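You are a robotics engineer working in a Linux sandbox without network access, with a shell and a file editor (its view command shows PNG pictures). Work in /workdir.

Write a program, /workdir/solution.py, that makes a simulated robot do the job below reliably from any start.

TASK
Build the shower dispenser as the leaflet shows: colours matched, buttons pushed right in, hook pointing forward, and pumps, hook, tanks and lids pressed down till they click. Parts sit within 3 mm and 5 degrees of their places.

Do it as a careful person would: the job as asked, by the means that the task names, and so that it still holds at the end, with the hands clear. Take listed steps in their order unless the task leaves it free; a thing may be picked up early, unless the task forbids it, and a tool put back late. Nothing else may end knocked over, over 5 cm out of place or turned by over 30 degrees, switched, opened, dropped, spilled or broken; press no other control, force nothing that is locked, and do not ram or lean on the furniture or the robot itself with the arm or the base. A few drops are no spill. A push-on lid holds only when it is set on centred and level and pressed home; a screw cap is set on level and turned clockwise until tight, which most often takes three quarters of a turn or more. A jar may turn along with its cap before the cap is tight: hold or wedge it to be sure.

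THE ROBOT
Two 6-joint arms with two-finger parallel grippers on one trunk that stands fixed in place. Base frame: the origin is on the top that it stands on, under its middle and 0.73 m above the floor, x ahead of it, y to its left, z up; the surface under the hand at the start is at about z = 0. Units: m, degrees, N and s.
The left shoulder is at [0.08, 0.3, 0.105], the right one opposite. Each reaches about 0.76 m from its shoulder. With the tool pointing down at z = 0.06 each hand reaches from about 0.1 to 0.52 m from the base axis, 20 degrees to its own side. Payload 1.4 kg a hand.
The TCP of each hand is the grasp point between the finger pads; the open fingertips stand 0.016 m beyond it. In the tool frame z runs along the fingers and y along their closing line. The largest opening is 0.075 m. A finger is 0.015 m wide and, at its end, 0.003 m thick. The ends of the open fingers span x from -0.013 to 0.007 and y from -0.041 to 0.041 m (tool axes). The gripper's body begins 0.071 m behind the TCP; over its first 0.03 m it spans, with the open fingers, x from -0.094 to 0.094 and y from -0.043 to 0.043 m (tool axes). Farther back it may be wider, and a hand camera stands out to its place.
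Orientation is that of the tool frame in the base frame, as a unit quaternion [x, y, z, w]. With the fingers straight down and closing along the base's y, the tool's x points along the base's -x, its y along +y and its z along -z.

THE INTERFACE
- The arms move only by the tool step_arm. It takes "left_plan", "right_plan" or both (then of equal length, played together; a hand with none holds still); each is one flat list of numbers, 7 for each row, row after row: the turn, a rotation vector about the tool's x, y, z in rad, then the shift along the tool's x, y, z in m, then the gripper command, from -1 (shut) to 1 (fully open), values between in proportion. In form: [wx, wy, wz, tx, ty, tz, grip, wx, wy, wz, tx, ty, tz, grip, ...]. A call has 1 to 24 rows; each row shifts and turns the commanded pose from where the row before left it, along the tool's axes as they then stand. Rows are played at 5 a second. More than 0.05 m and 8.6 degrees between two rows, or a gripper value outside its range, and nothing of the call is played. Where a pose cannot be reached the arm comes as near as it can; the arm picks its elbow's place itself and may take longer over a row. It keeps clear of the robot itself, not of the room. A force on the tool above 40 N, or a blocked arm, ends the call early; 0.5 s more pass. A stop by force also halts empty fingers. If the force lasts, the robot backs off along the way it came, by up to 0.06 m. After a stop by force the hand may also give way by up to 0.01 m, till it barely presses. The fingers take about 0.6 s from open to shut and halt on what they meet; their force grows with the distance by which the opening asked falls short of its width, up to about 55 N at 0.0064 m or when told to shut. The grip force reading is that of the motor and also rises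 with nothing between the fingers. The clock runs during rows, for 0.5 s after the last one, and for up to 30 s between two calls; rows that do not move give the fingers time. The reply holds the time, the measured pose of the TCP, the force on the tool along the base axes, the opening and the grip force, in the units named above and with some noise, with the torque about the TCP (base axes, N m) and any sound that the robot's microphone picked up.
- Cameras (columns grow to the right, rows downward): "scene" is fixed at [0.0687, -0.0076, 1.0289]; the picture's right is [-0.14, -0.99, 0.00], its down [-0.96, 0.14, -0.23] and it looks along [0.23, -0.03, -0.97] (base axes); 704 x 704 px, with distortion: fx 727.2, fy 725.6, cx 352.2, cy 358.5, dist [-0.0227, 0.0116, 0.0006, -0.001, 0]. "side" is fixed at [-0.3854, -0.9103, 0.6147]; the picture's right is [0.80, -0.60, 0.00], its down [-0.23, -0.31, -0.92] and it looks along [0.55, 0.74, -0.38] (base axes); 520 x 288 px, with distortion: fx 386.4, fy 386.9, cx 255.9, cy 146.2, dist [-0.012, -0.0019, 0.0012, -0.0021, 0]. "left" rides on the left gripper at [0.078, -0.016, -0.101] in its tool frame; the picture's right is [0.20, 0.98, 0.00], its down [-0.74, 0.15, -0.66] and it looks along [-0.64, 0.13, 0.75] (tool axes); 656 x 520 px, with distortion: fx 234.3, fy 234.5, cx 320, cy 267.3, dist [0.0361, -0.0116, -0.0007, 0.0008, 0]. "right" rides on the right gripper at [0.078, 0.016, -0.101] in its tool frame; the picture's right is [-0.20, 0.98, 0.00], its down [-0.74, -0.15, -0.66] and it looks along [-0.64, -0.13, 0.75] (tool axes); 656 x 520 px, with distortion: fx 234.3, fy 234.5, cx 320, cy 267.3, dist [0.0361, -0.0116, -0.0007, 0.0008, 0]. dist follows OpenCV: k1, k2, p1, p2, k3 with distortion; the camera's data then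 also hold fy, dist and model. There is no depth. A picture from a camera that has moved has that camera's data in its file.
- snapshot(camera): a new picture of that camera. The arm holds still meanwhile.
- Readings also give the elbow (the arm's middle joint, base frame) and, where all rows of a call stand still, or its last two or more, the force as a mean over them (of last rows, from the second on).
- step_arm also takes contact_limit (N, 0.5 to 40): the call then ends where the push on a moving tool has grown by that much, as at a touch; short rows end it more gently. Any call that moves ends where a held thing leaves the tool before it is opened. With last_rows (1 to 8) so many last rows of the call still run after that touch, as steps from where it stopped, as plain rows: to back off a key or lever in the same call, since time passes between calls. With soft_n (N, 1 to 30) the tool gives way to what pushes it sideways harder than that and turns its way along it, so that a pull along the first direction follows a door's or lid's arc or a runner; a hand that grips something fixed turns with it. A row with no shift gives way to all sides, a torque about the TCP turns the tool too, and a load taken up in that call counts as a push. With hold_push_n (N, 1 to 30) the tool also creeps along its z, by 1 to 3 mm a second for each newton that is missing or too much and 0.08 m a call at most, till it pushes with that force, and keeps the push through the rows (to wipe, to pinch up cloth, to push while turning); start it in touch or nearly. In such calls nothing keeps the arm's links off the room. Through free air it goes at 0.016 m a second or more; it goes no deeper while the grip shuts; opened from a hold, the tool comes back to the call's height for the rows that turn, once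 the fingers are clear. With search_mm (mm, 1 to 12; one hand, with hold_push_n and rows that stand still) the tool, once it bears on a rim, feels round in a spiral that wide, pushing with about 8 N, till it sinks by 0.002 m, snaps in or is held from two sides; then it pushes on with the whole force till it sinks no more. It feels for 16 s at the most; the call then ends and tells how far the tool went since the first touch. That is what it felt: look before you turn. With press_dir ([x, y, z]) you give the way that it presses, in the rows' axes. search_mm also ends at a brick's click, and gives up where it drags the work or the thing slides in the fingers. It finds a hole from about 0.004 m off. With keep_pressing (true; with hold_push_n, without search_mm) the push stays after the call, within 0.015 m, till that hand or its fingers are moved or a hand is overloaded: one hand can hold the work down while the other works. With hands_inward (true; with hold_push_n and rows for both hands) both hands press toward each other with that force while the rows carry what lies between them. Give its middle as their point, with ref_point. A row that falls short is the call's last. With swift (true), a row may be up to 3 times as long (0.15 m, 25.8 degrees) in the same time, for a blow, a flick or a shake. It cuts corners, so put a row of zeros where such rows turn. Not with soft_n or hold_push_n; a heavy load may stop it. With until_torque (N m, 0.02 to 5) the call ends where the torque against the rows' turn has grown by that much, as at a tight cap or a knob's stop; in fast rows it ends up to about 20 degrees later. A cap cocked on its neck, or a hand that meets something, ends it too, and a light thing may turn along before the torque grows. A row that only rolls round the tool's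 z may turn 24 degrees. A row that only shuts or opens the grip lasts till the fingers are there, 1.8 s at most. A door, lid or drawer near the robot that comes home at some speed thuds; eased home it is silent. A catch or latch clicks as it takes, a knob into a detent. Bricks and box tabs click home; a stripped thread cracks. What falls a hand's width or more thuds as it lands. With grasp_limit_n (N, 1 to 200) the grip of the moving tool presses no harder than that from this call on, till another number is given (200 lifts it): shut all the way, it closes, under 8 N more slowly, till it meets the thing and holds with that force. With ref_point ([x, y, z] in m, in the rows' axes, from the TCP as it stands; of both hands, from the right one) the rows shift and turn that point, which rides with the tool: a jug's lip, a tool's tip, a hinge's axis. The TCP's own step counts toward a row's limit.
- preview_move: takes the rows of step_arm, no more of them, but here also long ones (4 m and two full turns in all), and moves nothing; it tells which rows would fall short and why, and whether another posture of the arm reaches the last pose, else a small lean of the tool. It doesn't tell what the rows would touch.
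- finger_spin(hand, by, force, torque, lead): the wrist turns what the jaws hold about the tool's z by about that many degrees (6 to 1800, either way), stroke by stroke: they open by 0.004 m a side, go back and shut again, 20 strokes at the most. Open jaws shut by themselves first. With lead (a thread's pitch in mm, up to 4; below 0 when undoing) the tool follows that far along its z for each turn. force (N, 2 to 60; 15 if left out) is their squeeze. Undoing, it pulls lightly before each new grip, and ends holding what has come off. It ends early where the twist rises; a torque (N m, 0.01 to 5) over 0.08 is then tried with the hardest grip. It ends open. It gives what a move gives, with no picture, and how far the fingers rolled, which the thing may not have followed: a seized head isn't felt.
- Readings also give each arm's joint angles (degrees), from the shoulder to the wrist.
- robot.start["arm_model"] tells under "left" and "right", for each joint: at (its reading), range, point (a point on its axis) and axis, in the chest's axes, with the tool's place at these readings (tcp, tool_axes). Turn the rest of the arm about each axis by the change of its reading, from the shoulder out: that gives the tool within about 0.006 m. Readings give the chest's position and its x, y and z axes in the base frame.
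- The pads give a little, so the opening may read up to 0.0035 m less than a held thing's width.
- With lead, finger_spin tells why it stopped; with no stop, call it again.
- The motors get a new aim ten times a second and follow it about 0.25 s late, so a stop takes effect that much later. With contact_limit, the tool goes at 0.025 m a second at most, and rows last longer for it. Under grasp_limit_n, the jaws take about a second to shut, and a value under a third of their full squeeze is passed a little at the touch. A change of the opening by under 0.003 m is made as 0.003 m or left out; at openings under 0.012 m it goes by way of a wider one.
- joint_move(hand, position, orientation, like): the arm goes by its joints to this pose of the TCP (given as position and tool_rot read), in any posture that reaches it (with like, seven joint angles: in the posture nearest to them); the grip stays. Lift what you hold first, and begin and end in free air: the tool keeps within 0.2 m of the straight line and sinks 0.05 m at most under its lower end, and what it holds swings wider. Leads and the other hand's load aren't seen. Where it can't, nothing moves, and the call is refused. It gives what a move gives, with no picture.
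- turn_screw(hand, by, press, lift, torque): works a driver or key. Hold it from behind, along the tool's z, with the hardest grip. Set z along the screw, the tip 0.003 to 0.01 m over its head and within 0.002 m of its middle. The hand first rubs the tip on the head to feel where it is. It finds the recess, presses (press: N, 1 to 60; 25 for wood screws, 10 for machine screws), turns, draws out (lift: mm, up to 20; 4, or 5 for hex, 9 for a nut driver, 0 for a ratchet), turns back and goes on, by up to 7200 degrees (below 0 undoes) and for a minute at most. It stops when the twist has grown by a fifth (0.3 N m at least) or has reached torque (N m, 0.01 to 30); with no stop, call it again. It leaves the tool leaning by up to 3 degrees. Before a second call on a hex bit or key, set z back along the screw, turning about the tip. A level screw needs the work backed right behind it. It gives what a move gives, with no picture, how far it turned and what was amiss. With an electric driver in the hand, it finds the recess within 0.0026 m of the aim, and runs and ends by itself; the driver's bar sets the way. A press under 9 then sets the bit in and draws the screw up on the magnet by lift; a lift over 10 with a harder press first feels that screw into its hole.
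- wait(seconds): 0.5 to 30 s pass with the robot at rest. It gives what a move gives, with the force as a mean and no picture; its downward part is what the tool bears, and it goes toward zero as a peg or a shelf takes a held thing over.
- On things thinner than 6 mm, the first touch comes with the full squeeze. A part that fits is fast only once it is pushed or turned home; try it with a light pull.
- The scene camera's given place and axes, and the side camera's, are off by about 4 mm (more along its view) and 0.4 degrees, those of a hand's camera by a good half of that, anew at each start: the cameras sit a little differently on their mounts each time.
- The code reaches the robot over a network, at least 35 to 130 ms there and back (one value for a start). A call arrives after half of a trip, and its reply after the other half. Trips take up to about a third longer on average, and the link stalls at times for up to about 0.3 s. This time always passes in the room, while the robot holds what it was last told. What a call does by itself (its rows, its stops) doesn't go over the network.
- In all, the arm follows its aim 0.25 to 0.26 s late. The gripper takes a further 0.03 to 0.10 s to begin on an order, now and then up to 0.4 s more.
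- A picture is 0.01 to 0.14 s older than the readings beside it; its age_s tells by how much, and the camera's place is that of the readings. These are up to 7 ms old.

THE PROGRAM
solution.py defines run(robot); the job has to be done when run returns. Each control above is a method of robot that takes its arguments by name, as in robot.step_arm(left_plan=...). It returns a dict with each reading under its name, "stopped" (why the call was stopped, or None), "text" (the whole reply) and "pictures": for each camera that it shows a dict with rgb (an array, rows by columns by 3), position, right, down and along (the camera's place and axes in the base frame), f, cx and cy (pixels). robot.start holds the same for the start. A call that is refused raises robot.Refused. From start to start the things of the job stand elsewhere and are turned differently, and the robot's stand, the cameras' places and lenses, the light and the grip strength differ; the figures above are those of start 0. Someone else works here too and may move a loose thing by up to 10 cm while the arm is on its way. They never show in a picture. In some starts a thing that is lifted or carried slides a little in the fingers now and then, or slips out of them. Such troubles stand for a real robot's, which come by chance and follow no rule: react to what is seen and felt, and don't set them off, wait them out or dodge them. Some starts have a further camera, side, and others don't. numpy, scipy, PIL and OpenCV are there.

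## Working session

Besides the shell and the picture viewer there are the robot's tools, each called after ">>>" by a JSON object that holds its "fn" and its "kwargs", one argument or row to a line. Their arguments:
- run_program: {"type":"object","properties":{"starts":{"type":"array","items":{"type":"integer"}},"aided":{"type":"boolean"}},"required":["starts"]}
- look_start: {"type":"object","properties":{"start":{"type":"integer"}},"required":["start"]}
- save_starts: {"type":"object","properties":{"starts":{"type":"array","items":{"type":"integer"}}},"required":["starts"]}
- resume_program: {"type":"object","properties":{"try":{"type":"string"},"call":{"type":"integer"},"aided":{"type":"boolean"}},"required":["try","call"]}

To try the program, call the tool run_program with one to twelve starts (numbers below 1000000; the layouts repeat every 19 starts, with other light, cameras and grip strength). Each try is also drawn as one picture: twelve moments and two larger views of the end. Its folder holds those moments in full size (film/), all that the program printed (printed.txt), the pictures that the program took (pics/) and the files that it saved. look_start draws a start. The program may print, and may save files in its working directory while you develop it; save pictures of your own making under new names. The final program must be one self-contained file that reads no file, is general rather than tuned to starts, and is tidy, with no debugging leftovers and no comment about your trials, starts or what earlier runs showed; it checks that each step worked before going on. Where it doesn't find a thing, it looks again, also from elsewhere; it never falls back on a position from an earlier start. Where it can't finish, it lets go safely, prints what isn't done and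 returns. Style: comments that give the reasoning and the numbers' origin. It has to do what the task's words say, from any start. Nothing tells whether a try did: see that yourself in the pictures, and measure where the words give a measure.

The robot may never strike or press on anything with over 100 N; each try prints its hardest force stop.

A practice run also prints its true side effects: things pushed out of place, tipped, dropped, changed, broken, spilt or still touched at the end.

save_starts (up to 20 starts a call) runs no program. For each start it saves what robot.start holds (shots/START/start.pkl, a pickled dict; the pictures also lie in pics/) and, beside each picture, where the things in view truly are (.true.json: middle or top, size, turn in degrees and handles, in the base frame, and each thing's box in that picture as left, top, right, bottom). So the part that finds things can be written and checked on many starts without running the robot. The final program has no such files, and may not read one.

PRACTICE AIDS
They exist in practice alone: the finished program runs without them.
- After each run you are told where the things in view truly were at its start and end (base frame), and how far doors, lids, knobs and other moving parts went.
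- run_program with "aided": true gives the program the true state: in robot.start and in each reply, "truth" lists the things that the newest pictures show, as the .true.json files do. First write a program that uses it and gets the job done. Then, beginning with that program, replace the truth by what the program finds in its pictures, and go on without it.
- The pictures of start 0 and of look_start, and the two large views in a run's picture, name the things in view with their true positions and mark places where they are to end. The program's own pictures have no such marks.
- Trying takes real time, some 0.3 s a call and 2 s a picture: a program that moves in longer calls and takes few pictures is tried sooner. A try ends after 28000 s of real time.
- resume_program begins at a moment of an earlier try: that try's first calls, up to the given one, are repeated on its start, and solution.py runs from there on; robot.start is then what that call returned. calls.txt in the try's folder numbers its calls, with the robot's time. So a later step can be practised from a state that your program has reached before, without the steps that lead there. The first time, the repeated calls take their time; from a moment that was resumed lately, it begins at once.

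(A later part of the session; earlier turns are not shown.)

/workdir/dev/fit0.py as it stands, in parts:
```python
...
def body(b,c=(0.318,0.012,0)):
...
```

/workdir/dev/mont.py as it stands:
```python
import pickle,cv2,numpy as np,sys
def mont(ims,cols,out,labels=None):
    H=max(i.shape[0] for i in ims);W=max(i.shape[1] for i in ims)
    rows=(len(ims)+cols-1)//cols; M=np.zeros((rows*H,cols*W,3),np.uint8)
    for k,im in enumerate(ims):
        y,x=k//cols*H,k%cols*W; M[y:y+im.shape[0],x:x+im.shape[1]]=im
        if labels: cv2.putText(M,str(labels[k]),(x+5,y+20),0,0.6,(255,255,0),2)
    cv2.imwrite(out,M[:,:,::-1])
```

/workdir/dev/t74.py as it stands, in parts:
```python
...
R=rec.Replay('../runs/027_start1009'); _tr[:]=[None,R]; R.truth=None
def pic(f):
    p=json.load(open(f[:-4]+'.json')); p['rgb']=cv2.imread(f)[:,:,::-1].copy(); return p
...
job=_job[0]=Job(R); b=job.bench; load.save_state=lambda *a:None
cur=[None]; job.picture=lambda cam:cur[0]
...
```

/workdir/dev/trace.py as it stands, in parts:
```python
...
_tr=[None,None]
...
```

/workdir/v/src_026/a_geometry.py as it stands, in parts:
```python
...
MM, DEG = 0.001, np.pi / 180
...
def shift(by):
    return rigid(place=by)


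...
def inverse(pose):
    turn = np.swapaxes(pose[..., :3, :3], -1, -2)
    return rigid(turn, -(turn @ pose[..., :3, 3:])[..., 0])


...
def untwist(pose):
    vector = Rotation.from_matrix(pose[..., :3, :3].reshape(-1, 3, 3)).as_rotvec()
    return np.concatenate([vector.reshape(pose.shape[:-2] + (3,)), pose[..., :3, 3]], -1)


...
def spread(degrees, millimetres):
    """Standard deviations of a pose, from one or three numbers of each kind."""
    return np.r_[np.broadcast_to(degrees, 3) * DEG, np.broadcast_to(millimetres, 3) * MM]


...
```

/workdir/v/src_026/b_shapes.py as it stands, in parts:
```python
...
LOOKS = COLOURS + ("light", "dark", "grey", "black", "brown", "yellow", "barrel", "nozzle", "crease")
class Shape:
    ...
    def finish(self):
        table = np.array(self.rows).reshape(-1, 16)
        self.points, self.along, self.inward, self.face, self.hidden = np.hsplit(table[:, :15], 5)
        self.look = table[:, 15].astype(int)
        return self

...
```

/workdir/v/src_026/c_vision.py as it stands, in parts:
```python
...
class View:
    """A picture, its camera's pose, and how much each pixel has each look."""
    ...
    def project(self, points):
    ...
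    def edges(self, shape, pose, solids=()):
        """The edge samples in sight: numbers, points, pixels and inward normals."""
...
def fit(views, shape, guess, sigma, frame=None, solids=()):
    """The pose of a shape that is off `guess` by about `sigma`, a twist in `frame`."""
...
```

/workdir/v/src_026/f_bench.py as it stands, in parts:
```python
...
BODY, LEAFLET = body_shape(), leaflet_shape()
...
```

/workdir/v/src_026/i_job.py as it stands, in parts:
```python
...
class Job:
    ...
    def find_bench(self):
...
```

```bash
cd /workdir; cat src/c_vision.py; cat dev/pm.py; cat dev/t66.py
```

```text
# --------------------------------------------------------------------------
# Vision: fitting a shape's edges to pictures.
# --------------------------------------------------------------------------

def soft(value, width):
    return 1 / (1 + np.exp(np.clip(-value / width, -20, 20)))


def sample(image, pixels):
    """Bilinear look-up of an n x m array of pixels."""
    return cv2.remap(image, pixels.astype(np.float32), None, cv2.INTER_LINEAR,
                     borderMode=cv2.BORDER_REPLICATE)


def given_pose(picture):
    axes = np.array([picture["right"], picture["down"], picture["along"]]).T
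    return rigid(Rotation.from_matrix(axes).as_matrix(), picture["position"])


class View:
    """A picture, its camera's pose, and how much each pixel has each look."""

    def __init__(self, picture, pose, solids=()):
        self.pose, self.solids = pose, list(solids)
        self.rgb = picture["rgb"].astype(np.float32)
        self.focal = np.array([picture["f"], picture.get("fy", picture["f"])])
        self.centre = np.array([picture["cx"], picture["cy"]])
        self.lens = np.array(picture.get("dist", np.zeros(5)), float)
        self.size = np.array(self.rgb.shape[1::-1])
        # Ratios of the channels stay put when the light changes. As logarithms
        # (red / green, blue / green), the board is at (0.31, -0.16).
        red, green, blue = np.log(cv2.GaussianBlur(self.rgb, (0, 0), 0.7) + 8).transpose(2, 0, 1)
        u, v, level = red - green, blue - green, (red + green + blue) / 3
        board = (abs(u - 0.31) < 0.12) & (abs(v + 0.16) < 0.12) & (abs(level - 4.45) < 0.45)
        middle = 4.5
        if board.mean() > 0.02:
            u, v = u - np.median(u[board]) + 0.31, v - np.median(v[board]) - 0.16
            middle = np.median(level[board])
        # The limits lie between white (0.05, 0) and each colour with the lamp's glare on it.
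        rosy = u + 0.1 * soft(red - np.log(256), 0.01)  # where red is at its top, there is more of it
        tints = np.array([np.minimum(v - u - 0.16, -u - 0.03), np.minimum(rosy - 0.15, rosy + 1.5 * v - 0.26),
                          np.minimum(-u, -v) - 0.06])
        grey = soft(0.23 - u + v, 0.05) * soft(-tints.max(0), 0.035)
        # A part tints the white beside it, so its own fuller colour must count for more.
        colours = list(soft(tints, 0.035) * np.clip(0.7 + tints, 0.7, 1.2))
        bright = soft(level - middle - 0.2, 0.1)
        brown = soft(u - 0.22, 0.03) * soft(-v, 0.03) * soft(middle + 0.5 - level, 0.1)
        # A pump is told from the board by its hue, and from grey things by its brightness.
        black, white = grey * (1 - bright), grey * bright
        self.looks = np.array(colours + [2 * level, -2 * level, grey, black, brown, soft(-v - 0.8, 0.05),
                                         0.8 * (black - level), 0.5 * (white + grey + level), 2 * level],
                              np.float32)
        # How much a step in brightness, either way, counts for an edge of each look.
        self.blind = 1.0 * (np.array(LOOKS) == "crease")
        self.foreign = np.zeros(self.size[::-1], np.uint8)  # where the robot's arms may show

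    def project(self, points):
        local = (points - self.pose[:3, 3]) @ self.pose[:3, :3]
        flat = local[..., :2] / np.maximum(local[..., 2:], 0.01)
        x, y = flat[..., 0], flat[..., 1]
        k1, k2, p1, p2, k3 = self.lens
        r2 = np.minimum(x * x + y * y, 3.6)  # the lens model folds back beyond the corners
        gain = 1 + r2 * (k1 + r2 * (k2 + r2 * k3))
        bent = np.stack([x * gain + 2 * p1 * x * y + p2 * (r2 + 2 * x * x),
                         y * gain + 2 * p2 * x * y + p1 * (r2 + 2 * y * y)], -1)
        return bent * self.focal + self.centre

    def at_height(self, pixels, z):
        """Where the rays of these pixels meet a level plane."""
        flat = cv2.undistortPoints(((pixels - self.centre) / self.focal).reshape(-1, 1, 2),
                                   np.eye(3), self.lens)[:, 0]
        rays = np.c_[flat, np.ones(len(flat))] @ self.pose[:3, :3].T
        eye = self.pose[:3, 3]
        return eye + rays * ((z - eye[2]) / np.minimum(rays[:, 2], -1e-3))[:, None]

    def scale(self, point):
        """Pixels per metre at a point."""
        return self.focal[0] / np.maximum((point - self.pose[:3, 3]) @ self.pose[:3, 2], 0.03)

    def outline(self, corners):
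        """A mask of what a convex thing with these corners covers."""
        pairs = np.array(list(itertools.combinations(corners, 2)))
        points = np.linspace(pairs[:, 0], pairs[:, 1], 12).reshape(-1, 3)
        points = points[unit(points - self.pose[:3, 3]) @ self.pose[:3, 2] > 0.3]
        mask = np.zeros(self.size[::-1], np.uint8)
        if len(points) > 2:
            cv2.fillConvexPoly(mask, cv2.convexHull(np.rint(self.project(points)).astype(np.int32)), 1)
        return mask

    def blobs(self, look, z, allowed, least=0.5):
        """Patches of a look, laid on a level plane: their points and areas."""
        mask = (self.looks[LOOKS.index(look)] > least).astype(np.uint8) & allowed
        mask = cv2.morphologyEx(mask, cv2.MORPH_OPEN, np.ones((3, 3), np.uint8))
        for contour in cv2.findContours(mask, cv2.RETR_LIST, cv2.CHAIN_APPROX_NONE)[0]:
            if cv2.contourArea(contour, oriented=True) < 0:  # the others are holes
                points = self.at_height(contour[:, 0].astype(float), z)
                yield points, cv2.contourArea(points[:, :2].astype(np.float32))

    def sees(self, points, solids=()):
        """Which points are in the picture, with no solid in front of them."""
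        pixels, eye = self.project(points), self.pose[:3, 3]
        seen = ((pixels > 3) & (pixels < self.size - 4)).all(1)
        seen &= (points - eye) @ self.pose[:3, 2] > 0.02
        for planes in self.solids + list(solids):
            start = planes[:, :3] @ eye + planes[:, 3]
            rate = (points[seen] - eye) @ planes[:, :3].T
            share = -start / np.where(abs(rate) < 1e-12, 1e-12, rate)
            enter = np.where(rate < 0, share, 0).max(1)
            leave = np.where(rate >= 0, share, 1).min(1)
            seen[seen] = np.maximum(enter, 0) >= np.minimum(leave, 1)
        return seen

    def edges(self, shape, pose, solids=()):
        """The edge samples in sight: numbers, points, pixels and inward normals."""
        to_eye = unit(carry(inverse(pose), self.pose[None, :3, 3]) - shape.points)
        least = np.where(shape.hidden.any(1), 0, 0.15)  # marks blur at a grazing angle
        # An edge seen end on covers few pixels, so it keeps only as few of its samples.
        kept = np.arange(len(least)) * 0.618 % 1 < 1.25 * across(shape.along, to_eye)
        facing = (shape.face * to_eye).sum(1)
        if shape.chrome and not self.blind.all():  # by its hue, a face that mirrors the board is board
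            kept &= shape.hidden.any(1) | ((2 * facing[:, None] * shape.face - to_eye) @ pose[2, :3] > 0)
        index = np.flatnonzero(kept & (facing > least) & ((shape.hidden * to_eye).sum(1) <= 0))
        points = carry(pose, shape.points[index])
        seen = self.sees(points, list(solids) + placed(shape, pose, -0.4 * MM))
        index, points = index[seen], points[seen]
        pixels = self.project(points)
        along, inward = (self.project(points + 1e-4 * way[index] @ pose[:3, :3].T) - pixels
                         for way in (shape.along, shape.inward))
        normals = unit(along[:, ::-1] * [-1, 1])
        return index, points, pixels, normals * np.sign((normals * inward).sum(1))[:, None]

    def contrast(self, looks, pixels, normals, reach):
        """How much more of its look lies inside each edge than outside it."""
        inner, outer = (np.clip(np.rint(pixels + way * reach * normals), 0, self.size - 1).astype(int)
                        for way in (1, -1))
        step = self.looks[looks, inner[..., 1], inner[..., 0]] - self.looks[looks, outer[..., 1], outer[..., 0]]
        if self.blind[looks].any():
            plain = self.looks[-1, inner[..., 1], inner[..., 0]] - self.looks[-1, outer[..., 1], outer[..., 0]]
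            step = np.where(self.blind[looks], np.maximum(step, self.blind[looks] * np.minimum(abs(plain), 1)), step)
        return np.clip(step, -0.5, 1)

    def support(self, shape, pose, solids):
        """A coarse count of the edge samples that are borne out."""
        index, _, pixels, normals = self.edges(shape, pose, solids)
        return self.contrast(shape.look[index], pixels, normals, max(2, 2.5 * MM * self.scale(pose[:3, 3]))).sum()

    def search(self, looks, pixels, normals, reach):
        """The offset of the best edge along each normal, and its strength (0 to 1)."""
        offsets = np.arange(-round(2 * reach), round(2 * reach) + 1) / 2
        line = pixels[:, None] + offsets[:, None] * normals[:, None]
        across = normals[:, None]
        step = length(sample(self.rgb, line + across / 2) - sample(self.rgb, line - across / 2))
        # A bright colour bleeds 2 px into a dark ground, but a narrow mark must be sampled nearer.
        match = np.sort([self.contrast(looks[:, None], line, across, r) for r in (1.6, 2.6, 3.6)], 0)[1:].mean(0)
        strength = np.clip(1.3 * match, 0, 1) * np.minimum(1.3 * step / (step + 10), 1)
        peak = (step[:, 1:-1] >= step[:, 2:]) & (step[:, 1:-1] > step[:, :-2])
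        strength = strength[:, 1:-1] * peak
        best = (strength * np.exp(-0.5 * (offsets[1:-1] / reach) ** 2)).argmax(1)
        row = np.arange(len(best))
        a, b, c = (step[row, best + k] for k in range(3))
        fine = np.clip(0.5 * (a - c) / np.minimum(a - 2 * b + c, -1e-6), -1, 1)
        return offsets[best + 1] + fine / 2, strength[row, best]

    def slopes(self, points, normals, frame):
        """Pixels that each edge moves along its normal for a twist in `frame`."""
        local = (points - self.pose[:3, 3]) @ self.pose[:3, :3]
        pull = normals * self.focal / local[:, 2:]
        pull = np.c_[pull, -(pull * local[:, :2]).sum(1) / local[:, 2]]
        pull = pull @ self.pose[:3, :3].T @ frame[:3, :3]
        return np.c_[np.cross(carry(inverse(frame), points), pull), pull]


def placed(shape, pose, grow=1.5 * MM):
    """A shape's solids at a pose, as planes."""
    back = inverse(pose)
    return [planes @ back - [0, 0, 0, grow] for planes in shape.solids]


@dataclass
class Fit:
    pose: np.ndarray
    score: float        # the share of the edges in sight that were found in place
    count: int          # edge samples in sight
    weight: np.ndarray  # what the pictures tell of a twist in the fit's frame (1 / covariance)

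    @property
    def merit(self):
        """The edges explained, beyond the 0.3 of them that chance may give."""
        return (self.score - 0.3) * self.count


def fit(views, shape, guess, sigma, frame=None, solids=()):
    """The pose of a shape that is off `guess` by about `sigma`, a twist in `frame`."""
    frame = shift(guess[:3, 3]) if frame is None else frame
    local = inverse(frame) @ guess
    rng = np.random.default_rng(0)

    def sightings(six):
        pose = frame @ twist(six) @ local
        found = [(view, *view.edges(shape, pose, solids)) for view in views]
        return [entry for entry in found if len(entry[1])]

    def doubt(found, sigma):
        """By how many pixels the edges may be off."""
        return max([np.sqrt(((view.slopes(points, normals, frame) * sigma) ** 2).sum(1).mean())
                    for view, _, points, _, normals in found], default=0)

    # Far off, nearest edges mislead: draw poses and keep the best, in rounds.
    six, width = np.zeros(6), sigma
    found = sightings(six)
    for _ in range(7):
        off = doubt(found, width)
        if off < 1.5:
            break
        draws = six + width * np.r_[np.zeros((1, 6)), rng.normal(size=(300, 6))]
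        poses, merit = frame @ twist(draws) @ local, -0.7 * ((draws / sigma) ** 2).sum(1)
        for view, index, points, _, normals in found:
            pick = rng.permutation(len(index))[:200]
            pixels = view.project(carry(poses, shape.points[index[pick]]))
            widest = np.maximum(5 * MM * view.scale(points[pick, None]), 5)  # within the narrower marks
            for reach in (2, np.clip(off / 2, 3, widest)):
                merit += view.contrast(shape.look[index[pick]], pixels, normals[pick], reach).sum(1) / 2
        best = draws[np.argsort(-merit)[:15]]
        six, width = best[:7].mean(0), 0.25 * width + 0.75 * best.std(0)
        found = sightings(six)

    # Then Gauss-Newton on the distances to the edges, searching ever nearer.
    weight, hits = np.zeros((6, 6)), [np.zeros(0)]
    for reach in (6, 4, 3, 2.5, 2, 2):
        if not found:
            break
        # Close by, the 0.25 mm to which a shape is known count for more than the blur.
        coarse = np.concatenate([np.hypot(0.95, 0.35 * MM * view.scale(points))
                                 for view, _, points, _, _ in found])
        reach = min(reach, 2 + 2 * doubt(found, sigma))
        slope, offset, strength = (np.concatenate(column) for column in zip(*[
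            (view.slopes(points, normals, frame),
             *view.search(shape.look[index], pixels, normals, reach * np.median(coarse) ** 2))
            for view, index, points, pixels, normals in found]))
        slope, offset, step = slope / coarse[:, None], offset / coarse, np.zeros(6)
        for _ in range(4):
            miss = offset - slope @ step
            trust = strength / (1 + (miss / (reach / 4)) ** 2) / (reach / 3) ** 2
            weight = slope.T @ (trust[:, None] * slope)
            step = np.linalg.solve(weight + np.diag(sigma ** -2.0),
                                   slope.T @ (trust * offset) - six / sigma ** 2)
        hits = [strength * np.exp(-0.5 * ((offset - slope @ step) / 0.8) ** 2)]
        six = untwist(twist(step) @ twist(six))
        found = sightings(six)
    hits = hits[0]
    return Fit(frame @ twist(six) @ local, hits.sum() / max(len(hits), 1), len(hits), weight)


def sweep(view, shape, poses, span, solids=()):
    """Slide a shape over the table from each pose; the best places, likeliest first."""
    step = 3 * MM if max(span) < 0.06 else 5 * MM
    slides = np.stack(np.meshgrid(*(np.arange(-s, s + MM, step) for s in span)), -1).reshape(-1, 2)
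    results = []
    for pose in poses:
        index, points, pixels, normals = view.edges(shape, pose, solids)
        if len(index) < 12:
            continue
        pick = np.unique(np.linspace(0, len(index) - 1, 90).astype(int))
        rates = np.array([view.project(points[pick] + MM * way) - pixels[pick] for way in (X, Y)]) / MM
        moved = pixels[pick] + np.tensordot(slides, rates, 1)
        reach = max(2, step * view.scale(pose[:3, 3]))
        merit = view.contrast(shape.look[index[pick]], moved, normals[pick], reach).mean(1)
        # Of two equal matches, the one that explains more edges is the likelier.
        results.append((merit.max() * len(index) ** 0.3, shift([*slides[merit.argmax()], 0]) @ pose))
    return [pose for _, pose in sorted(results, key=lambda result: -result[0])]
"""pm.py RUN scale cols n1 n2 ...: montage of a run's own pictures"""
import sys,glob,cv2
from mont import mont
d='../runs/'+sys.argv[1]+'/pics/'; s=float(sys.argv[2]); ns=sys.argv[4:]
ims=[cv2.imread(glob.glob(d+'%03d_*.png'%int(n))[0])[:520,:656,::-1] for n in ns]
mont([cv2.resize(i,None,fx=s,fy=s,interpolation=cv2.INTER_AREA) for i in ims],int(sys.argv[3]),'../v/a.png',ns)
from looks import *
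from load import _tr,_job
import glob
def scene_after(R,n):
    for k in range(n+1,len(R.L)):
        nm,kk,r=R.L[k]
        if nm=='snapshot' and kk['camera']=='scene': return k,rec.unpack(r)
def test(run,states,names=None):
    d='../runs/'+run; R=rec.Replay(d); _tr[:]=[None,R]
    for n in states:
        job=load_state(R,f'{d}/st/state_{n}.pkl'); k,r=scene_after(R,n); R.truth=r.get('truth') or R.truth; R.n=k
        v=View(r['pictures']['scene'],job.scene); b=job.bench; seen=set()
        for p in b.parts:
            if p.seat is None and (p.name in names if names else p.kind.name not in seen) or (names and p.name in names):
                seen.add(p.kind.name); old=p.pose,p.seat; p.pose=p.seat=None; t=time.time(); b.on_top(v,p); p.pose,p.seat=old
if __name__=='__main__':
    test('023_start80',[615],['green lid'])
    for run in ('023_start84','023_start75'):
        st=sorted(int(f.split('_')[-1][:-4]) for f in glob.glob(f'../runs/{run}/st/state_*'))
        test(run,st[::7])
```

```bash
cd /workdir/dev; cat > t75.py <<'E'
from t74 import *
import copy
def only(shape,keep):
    s=copy.copy(shape); s.rows=[r for r in shape.rows if keep(LOOKS[int(r[15])])]; return s.finish()
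BO=only(BODY,lambda l:l!='brown'); BD=only(BODY,lambda l:l=='brown')
_tr[0]=open('/dev/null','w')
for n,f in files:
    if not f.endswith('scene.png') or n==0: continue
    p=cur[0]=pic(f); R.n=n
    if b.body is None:
        for a in job.arms: a.q=a.parked
        job.find_bench()
    v=View(p,job.scene)
    o=fit([v],BO,b.body,spread([2,2,2],[3,3,0.5]),b.body@shift(0.012*Z)); o0=fit([v],BO,b.body,spread(0.01,0.01))
    d=fit([v],BD,b.body,spread([.1,.1,1],[2,2,0.1]))
    six=untwist(inverse(b.body)@o.pose); s2=untwist(inverse(b.body)@d.pose)
    print(n,'body',np.round(six[:3]/DEG,1),np.round(six[3:]/MM,1),round(o.score,2),round(o0.score,2),o.count,'| board',np.round(s2[2]/DEG,2),np.round(s2[3:5]/MM,1),round(d.score,2))
E
python3 t75.py
```

```text
Traceback (most recent call last):
  File "/workdir/dev/t75.py", line 6, in <module>
    _tr[0]=open('/dev/null','w')
    ^^^
NameError: name '_tr' is not defined. Did you mean: 'str'?
```

```bash
cd /workdir/dev; sed -i '1a from load import _tr,_job' t75.py; python3 t75.py
```

```text
9 body [-0.2 -0.1 -0.1] [ 0.2 -0.2  0.1] 0.78 0.78 498 | board -0.06 [-1.9  0. ] 0.65
52 body [-0.2 -0.1 -0.1] [ 0.1 -0.2  0.1] 0.78 0.78 498 | board -0.05 [-2.  0.] 0.64
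53 body [-0.2 -0.1 -0.1] [ 0.1 -0.2  0.1] 0.78 0.78 498 | board -0.06 [-1.9  0. ] 0.65
97 body [-0.1 -0.2 -0. ] [ 0.5 -0.   0.1] 0.77 0.77 498 | board -0.05 [-1.9  0.1] 0.65
137 body [-0.2 -0.1 -0.1] [ 0.5 -0.2  0.1] 0.77 0.75 498 | board -0.05 [-1.9  0. ] 0.65
179 body [-0.3 -0.1 -0.1] [ 0.5 -0.4  0.1] 0.76 0.75 498 | board -0.05 [-2.   0.1] 0.66
220 body [-0.1 -0.1 -0. ] [ 0.5 -0.2  0.1] 0.76 0.75 498 | board -0.05 [-1.9  0. ] 0.68
285 body [-0.4 -0.1 -0.1] [ 0.6 -0.7  0.1] 0.75 0.72 498 | board -0.05 [-1.9 -0. ] 0.68
319 body [-0.4 -0.  -0.2] [ 0.6 -0.8  0.1] 0.76 0.7 498 | board -0.05 [-1.8 -0. ] 0.68
369 body [-0.3  0.  -0.1] [ 0.6 -0.7  0.1] 0.74 0.69 498 | board -0.05 [-1.8 -0. ] 0.68
425 body [-0.3 -0.  -0.2] [ 0.7 -0.7  0.1] 0.74 0.67 498 | board -0.06 [-1.8 -0. ] 0.68
489 body [-0.4  0.1 -0.2] [ 0.7 -0.8  0.1] 0.74 0.66 498 | board -0.05 [-1.7 -0. ] 0.69
523 body [-0.1 -0.  -0.2] [0.5 0.3 0.1] 0.73 0.67 498 | board -0.05 [-1.7 -0. ] 0.69
583 body [-0.3 -0.2 -0. ] [ 0.9 -0.4  0.1] 0.67 0.62 498 | board 0.02 [-1.  -0.1] 0.71
664 body [-0.3  4.4 -0.1] [-2.6 -0.2  0.6] 0.66 0.4 501 | board 0.02 [-0.9 -0.1] 0.71
722 body [-0.7  4.  -0.4] [-1.9 -0.7  0.4] 0.61 0.37 501 | board 0.03 [-0.9 -0.1] 0.72
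753 body [-0.5  3.3 -0.2] [-0.7 -0.6  0.4] 0.61 0.37 500 | board 0.04 [-0.6 -0.1] 0.73
767 body [-0.6  3.2 -0.2] [-0.6 -0.6  0.4] 0.61 0.37 501 | board 0.04 [-0.7 -0.1] 0.73
779 body [-0.5  3.1 -0.2] [-0.4 -0.6  0.4] 0.61 0.37 500 | board 0.04 [-0.7 -0.1] 0.72
841 body [-0.5  2.1 -0.1] [ 1.  -0.3  0.4] 0.55 0.34 500 | board 0.02 [-0.8 -0.1] 0.75
842 body [-0.5  1.7 -0.1] [ 1.5 -0.4  0.4] 0.56 0.34 499 | board 0.02 [-0.8 -0.1] 0.75
852 body [-0.5  2.1 -0.1] [ 0.9 -0.4  0.4] 0.55 0.33 499 | board 0.01 [-0.8 -0.1] 0.75
975 body [-0.2  2.6 -0.1] [ 0.8 -0.4  0.4] 0.56 0.32 500 | board 0.02 [-0.8 -0.2] 0.76
1083 body [-0.4  2.1 -0.2] [ 1.9 -0.4  0.4] 0.56 0.31 500 | board 0.02 [-0.8 -0.2] 0.76
1203 body [-0.1  2.5 -0.1] [ 1.8 -0.6  0.4] 0.56 0.29 500 | board 0.03 [-0.8 -0.3] 0.77
1238 body [-0.2  2.  -0.1] [ 2.4 -0.7  0.4] 0.55 0.29 500 | board 0.02 [-0.8 -0.3] 0.77
1370 body [-0.3  2.  -0.1] [ 2.8 -1.1  0.4] 0.56 0.26 500 | board 0.02 [-0.8 -0.3] 0.77
1494 body [-0.1  2.4 -0.1] [ 2.7 -1.1  0.4] 0.55 0.22 500 | board 0.02 [-0.8 -0.3] 0.77
1594 body [-0.1  2.9 -0.1] [ 2.4 -0.9  0.4] 0.55 0.2 500 | board 0.02 [-0.8 -0.4] 0.77
1695 body [-0.1  2.2 -0.1] [ 3.7 -0.9  0.4] 0.55 0.19 500 | board 0.02 [-0.8 -0.4] 0.77
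1824 body [-0.1  2.1 -0. ] [ 4.2 -1.1  0.4] 0.56 0.16 500 | board 0.01 [-0.8 -0.5] 0.77
1934 body [-0.2  2.9 -0.1] [ 3.5 -1.2  0.4] 0.55 0.15 500 | board 0.02 [-0.8 -0.5] 0.78
2047 body [-0.1 -0.6  0. ] [ 1.2 -1.   0. ] 0.55 0.49 498 | board 0.02 [-0.8 -0.6] 0.77
```

```bash
cd /workdir; ls runs/026_start1009 runs/026_start1009/film; cat runs/026_start1009/printed.txt | head -50; sed -n 605,660p runs/026_start1009/calls.txt | cut -c1-200
```

```text
runs/026_start1009:
calls.txt
film
film.png
pics
printed.txt
solution.py

runs/026_start1009/film:
00_0s.png
01_110s.png
02_403s.png
03_694s.png
04_1211s.png
05_1675s.png
06_1886s.png
07_2202s.png
08_2760s.png
09_3124s.png
10_3871s.png
11_3968s.png
Setback: the blue button has shifted in the fingers.
Setback: the blue button has shifted in the fingers.
Setback: the left arm is held up.
Setback: the blue tank has shifted in the fingers.
Setback: the left arm is held up.
Setback: the left arm is held up.
Setback: the left arm is held up.
Setback: the left arm is held up.
Setback: the left arm is held up.
Setback: the green tank looks different each time.
Setback: the green tank looks different each time.
Setback: the green tank looks different each time.
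Setback: the right arm is held up.
Setback: the right arm is held up.
Setback: the right arm is held up.
Setback: the green tank is not in its seat.
The green tank is down, but no click was heard.
Setback: the blue lid does not go into its seat.
Setback: the green lid does not go into its seat.
Setback: the blue lid does not go into its seat.
Setback: the blue lid does not go into its seat.
Setback: the blue lid does not go into its seat.
Setback: the green lid does not go into its seat.
Setback: the green lid does not go into its seat.
Setback: the blue lid does not go into its seat.
Setback: the green lid does not go into its seat.
All parts are in their places.
605 1456.8 s step_arm
606 1458.6 s step_arm
607 1461.3 s step_arm
608 1466.8 s step_arm
609 1471.2 s step_arm
610 1471.3 s snapshot
611 1479.2 s step_arm
612 1479.3 s snapshot
613 1482.1 s step_arm
614 1484.5 s step_arm
615 1487.0 s step_arm
616 1489.4 s step_arm
617 1489.6 s snapshot
618 1495.7 s step_arm
619 1498.1 s step_arm
620 1498.2 s snapshot
621 1501.4 s step_arm
622 1503.5 s step_arm
623 1505.7 s step_arm
624 1505.8 s snapshot
625 1509.7 s step_arm
626 1511.4 s step_arm
627 1513.0 s step_arm
628 1514.3 s step_arm
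629 1514.4 s snapshot
630 1517.0 s step_arm
631 1519.5 s step_arm
632 1525.0 s step_arm
633 1528.4 s step_arm
634 1528.6 s snapshot
635 1531.3 s step_arm
636 1533.6 s step_arm
637 1535.9 s step_arm
638 1538.1 s step_arm
639 1540.8 s step_arm
640 1541.7 s joint_move
641 1542.9 s step_arm
642 1545.4 s step_arm
643 1548.1 s step_arm
644 1548.2 s snapshot
645 1551.1 s step_arm
646 1553.6 s step_arm
647 1556.2 s step_arm
648 1557.1 s joint_move
649 1558.3 s step_arm
650 1561.0 s step_arm
651 1566.3 s step_arm
652 1566.4 s snapshot
653 1569.5 s step_arm
654 1571.9 s step_arm
655 1574.4 s step_arm
656 1575.6 s step_arm
657 1577.3 s step_arm
658 1578.9 s step_arm
659 1580.6 s step_arm
660 1582.3 s step_arm
```

```bash
cd /workdir/dev; python3 - <<'E'
import cv2,numpy as np
from mont import mont
d='../runs/026_start1009/'
ims=[cv2.imread(d+'film/'+f)[:,:,::-1] for f in ('04_1211s.png','05_1675s.png','08_2760s.png','11_3968s.png')]
print(ims[0].shape)
mont(ims,2,'../v/a.png',['1211','1675','2760','3968'])
E
ls ../runs/026_start1009/pics | sed -n 1,12p; ls ../runs/026_start1009/pics/*.png | xargs -n1 basename | awk -F_ '$1>585 && $1<760' | sort -n | tr '\n' ' '
```

```text
(400, 640, 3)
000_left.json
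000_left.png
000_right.json
000_right.png
000_scene.json
000_scene.png
000_side.json
000_side.png
009_scene.json
009_scene.png
013_left.json
013_left.png
586_right.png 592_right.png 594_right.png 604_left.png 606_left.png 612_left.png 615_left.png 617_left.png 623_left.png 626_left.png 631_left.png 636_left.png 641_left.png 645_left.png 648_left.png 653_left.png 657_left.png 664_scene.png 666_left.png 671_left.png 674_left.png 678_left.png 683_left.png 688_left.png 698_left.png 707_left.png 719_left.png 722_scene.png 725_left.png 730_left.png 733_left.png 743_right.png 745_right.png 747_right.png 749_right.png 751_right.png 753_scene.png 756_right.png 758_right.png 
```

View /workdir/v/a.png

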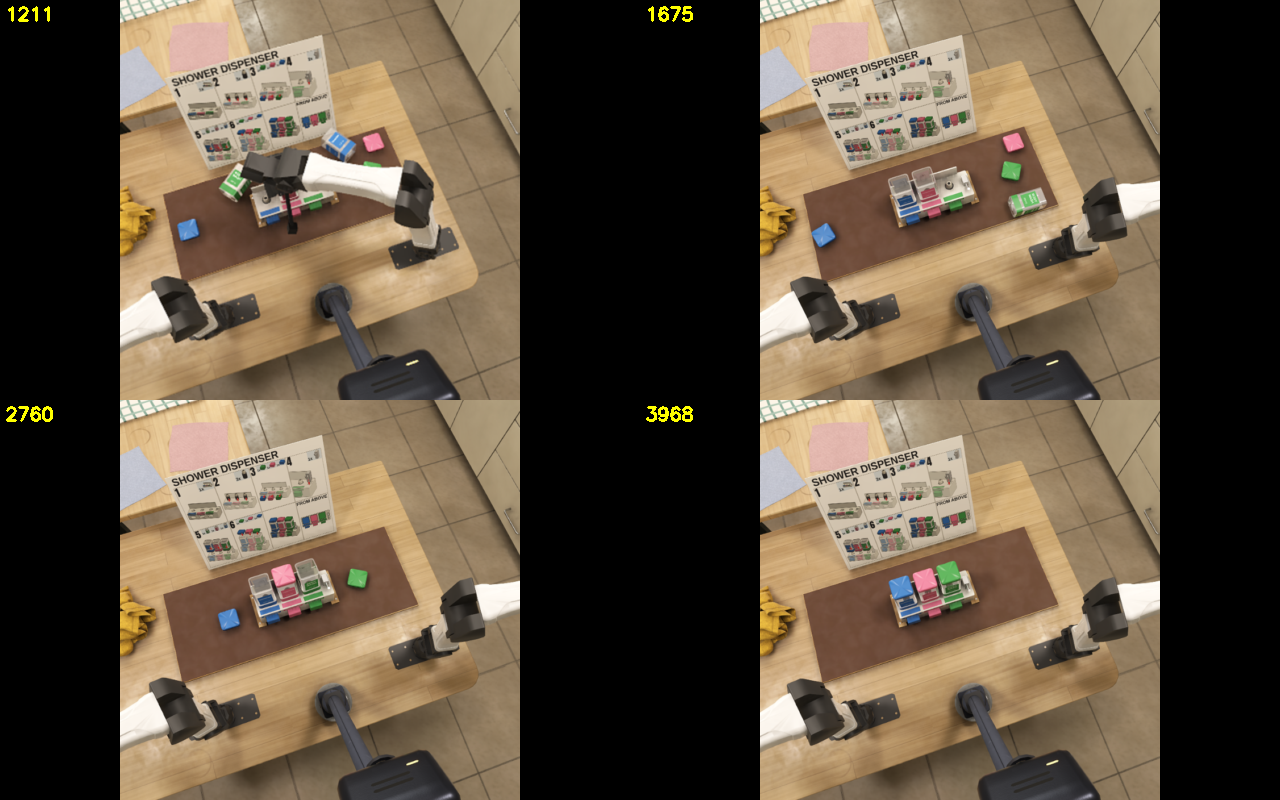

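```bash
cd /workdir/dev; cat > t76.py <<'E'
from t74 import *
from load import _tr,_job
from mont import mont
_tr[0]=open('/dev/null','w')
ims=[];ns=[]
for n,f in files:
    if not f.endswith('scene.png') or n not in (9,583,664,1083,1934,2047): continue
    p=cur[0]=pic(f); R.n=n
    if b.body is None:
        for a in job.arms: a.q=a.parked
        job.find_bench()
    v=View(p,job.scene); c=v.project(b.body[:3,3]+0.05*Z).astype(int)
    x0,y0=c[0]-105,c[1]-70; k=3
    im=cv2.resize(p['rgb'][y0:y0+130,x0:x0+210],None,fx=k,fy=k,interpolation=cv2.INTER_CUBIC)
    for px in v.edges(BODY,b.body)[2]:
        q=((px-[x0,y0]+0.5)*k-0.5).round().astype(int); cv2.circle(im,tuple(map(int,q)),0,(255,255,0),1)
    ims.append(im); ns.append(str(n))
mont(ims,2,'../v/a.png',ns)
E
python3 t76.py
```

```text
(no output)
```

View /workdir/v/a.png

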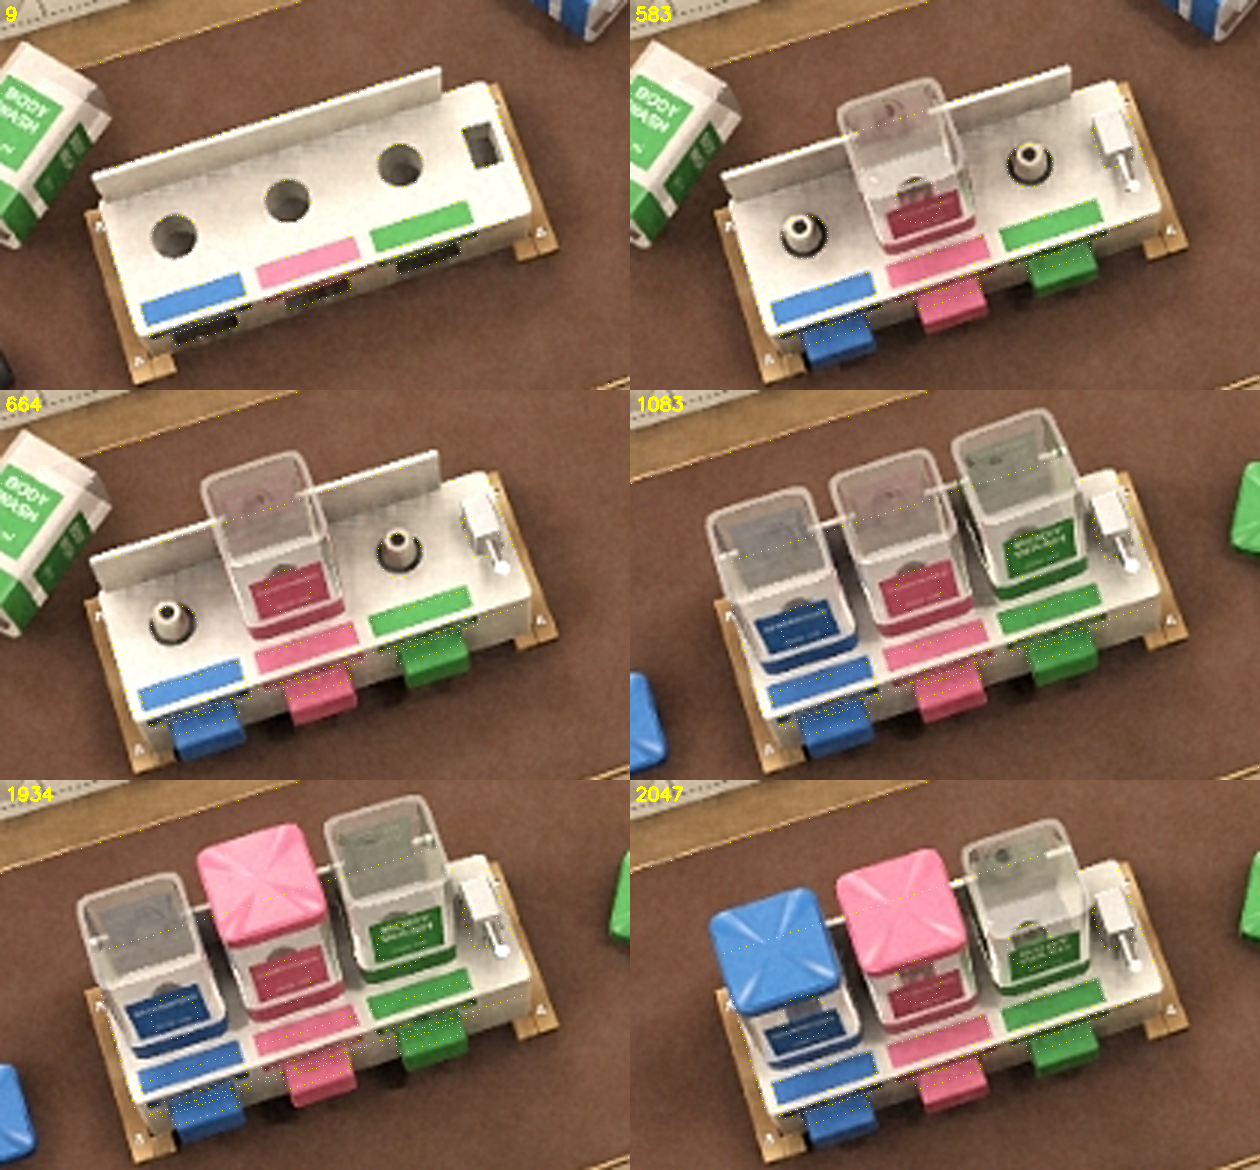

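```bash
cd /workdir/dev; python3 pm.py 026_start1009 0.64 3 604 606 612 615 617 623 626 631 636
```

```text
(no output)
```

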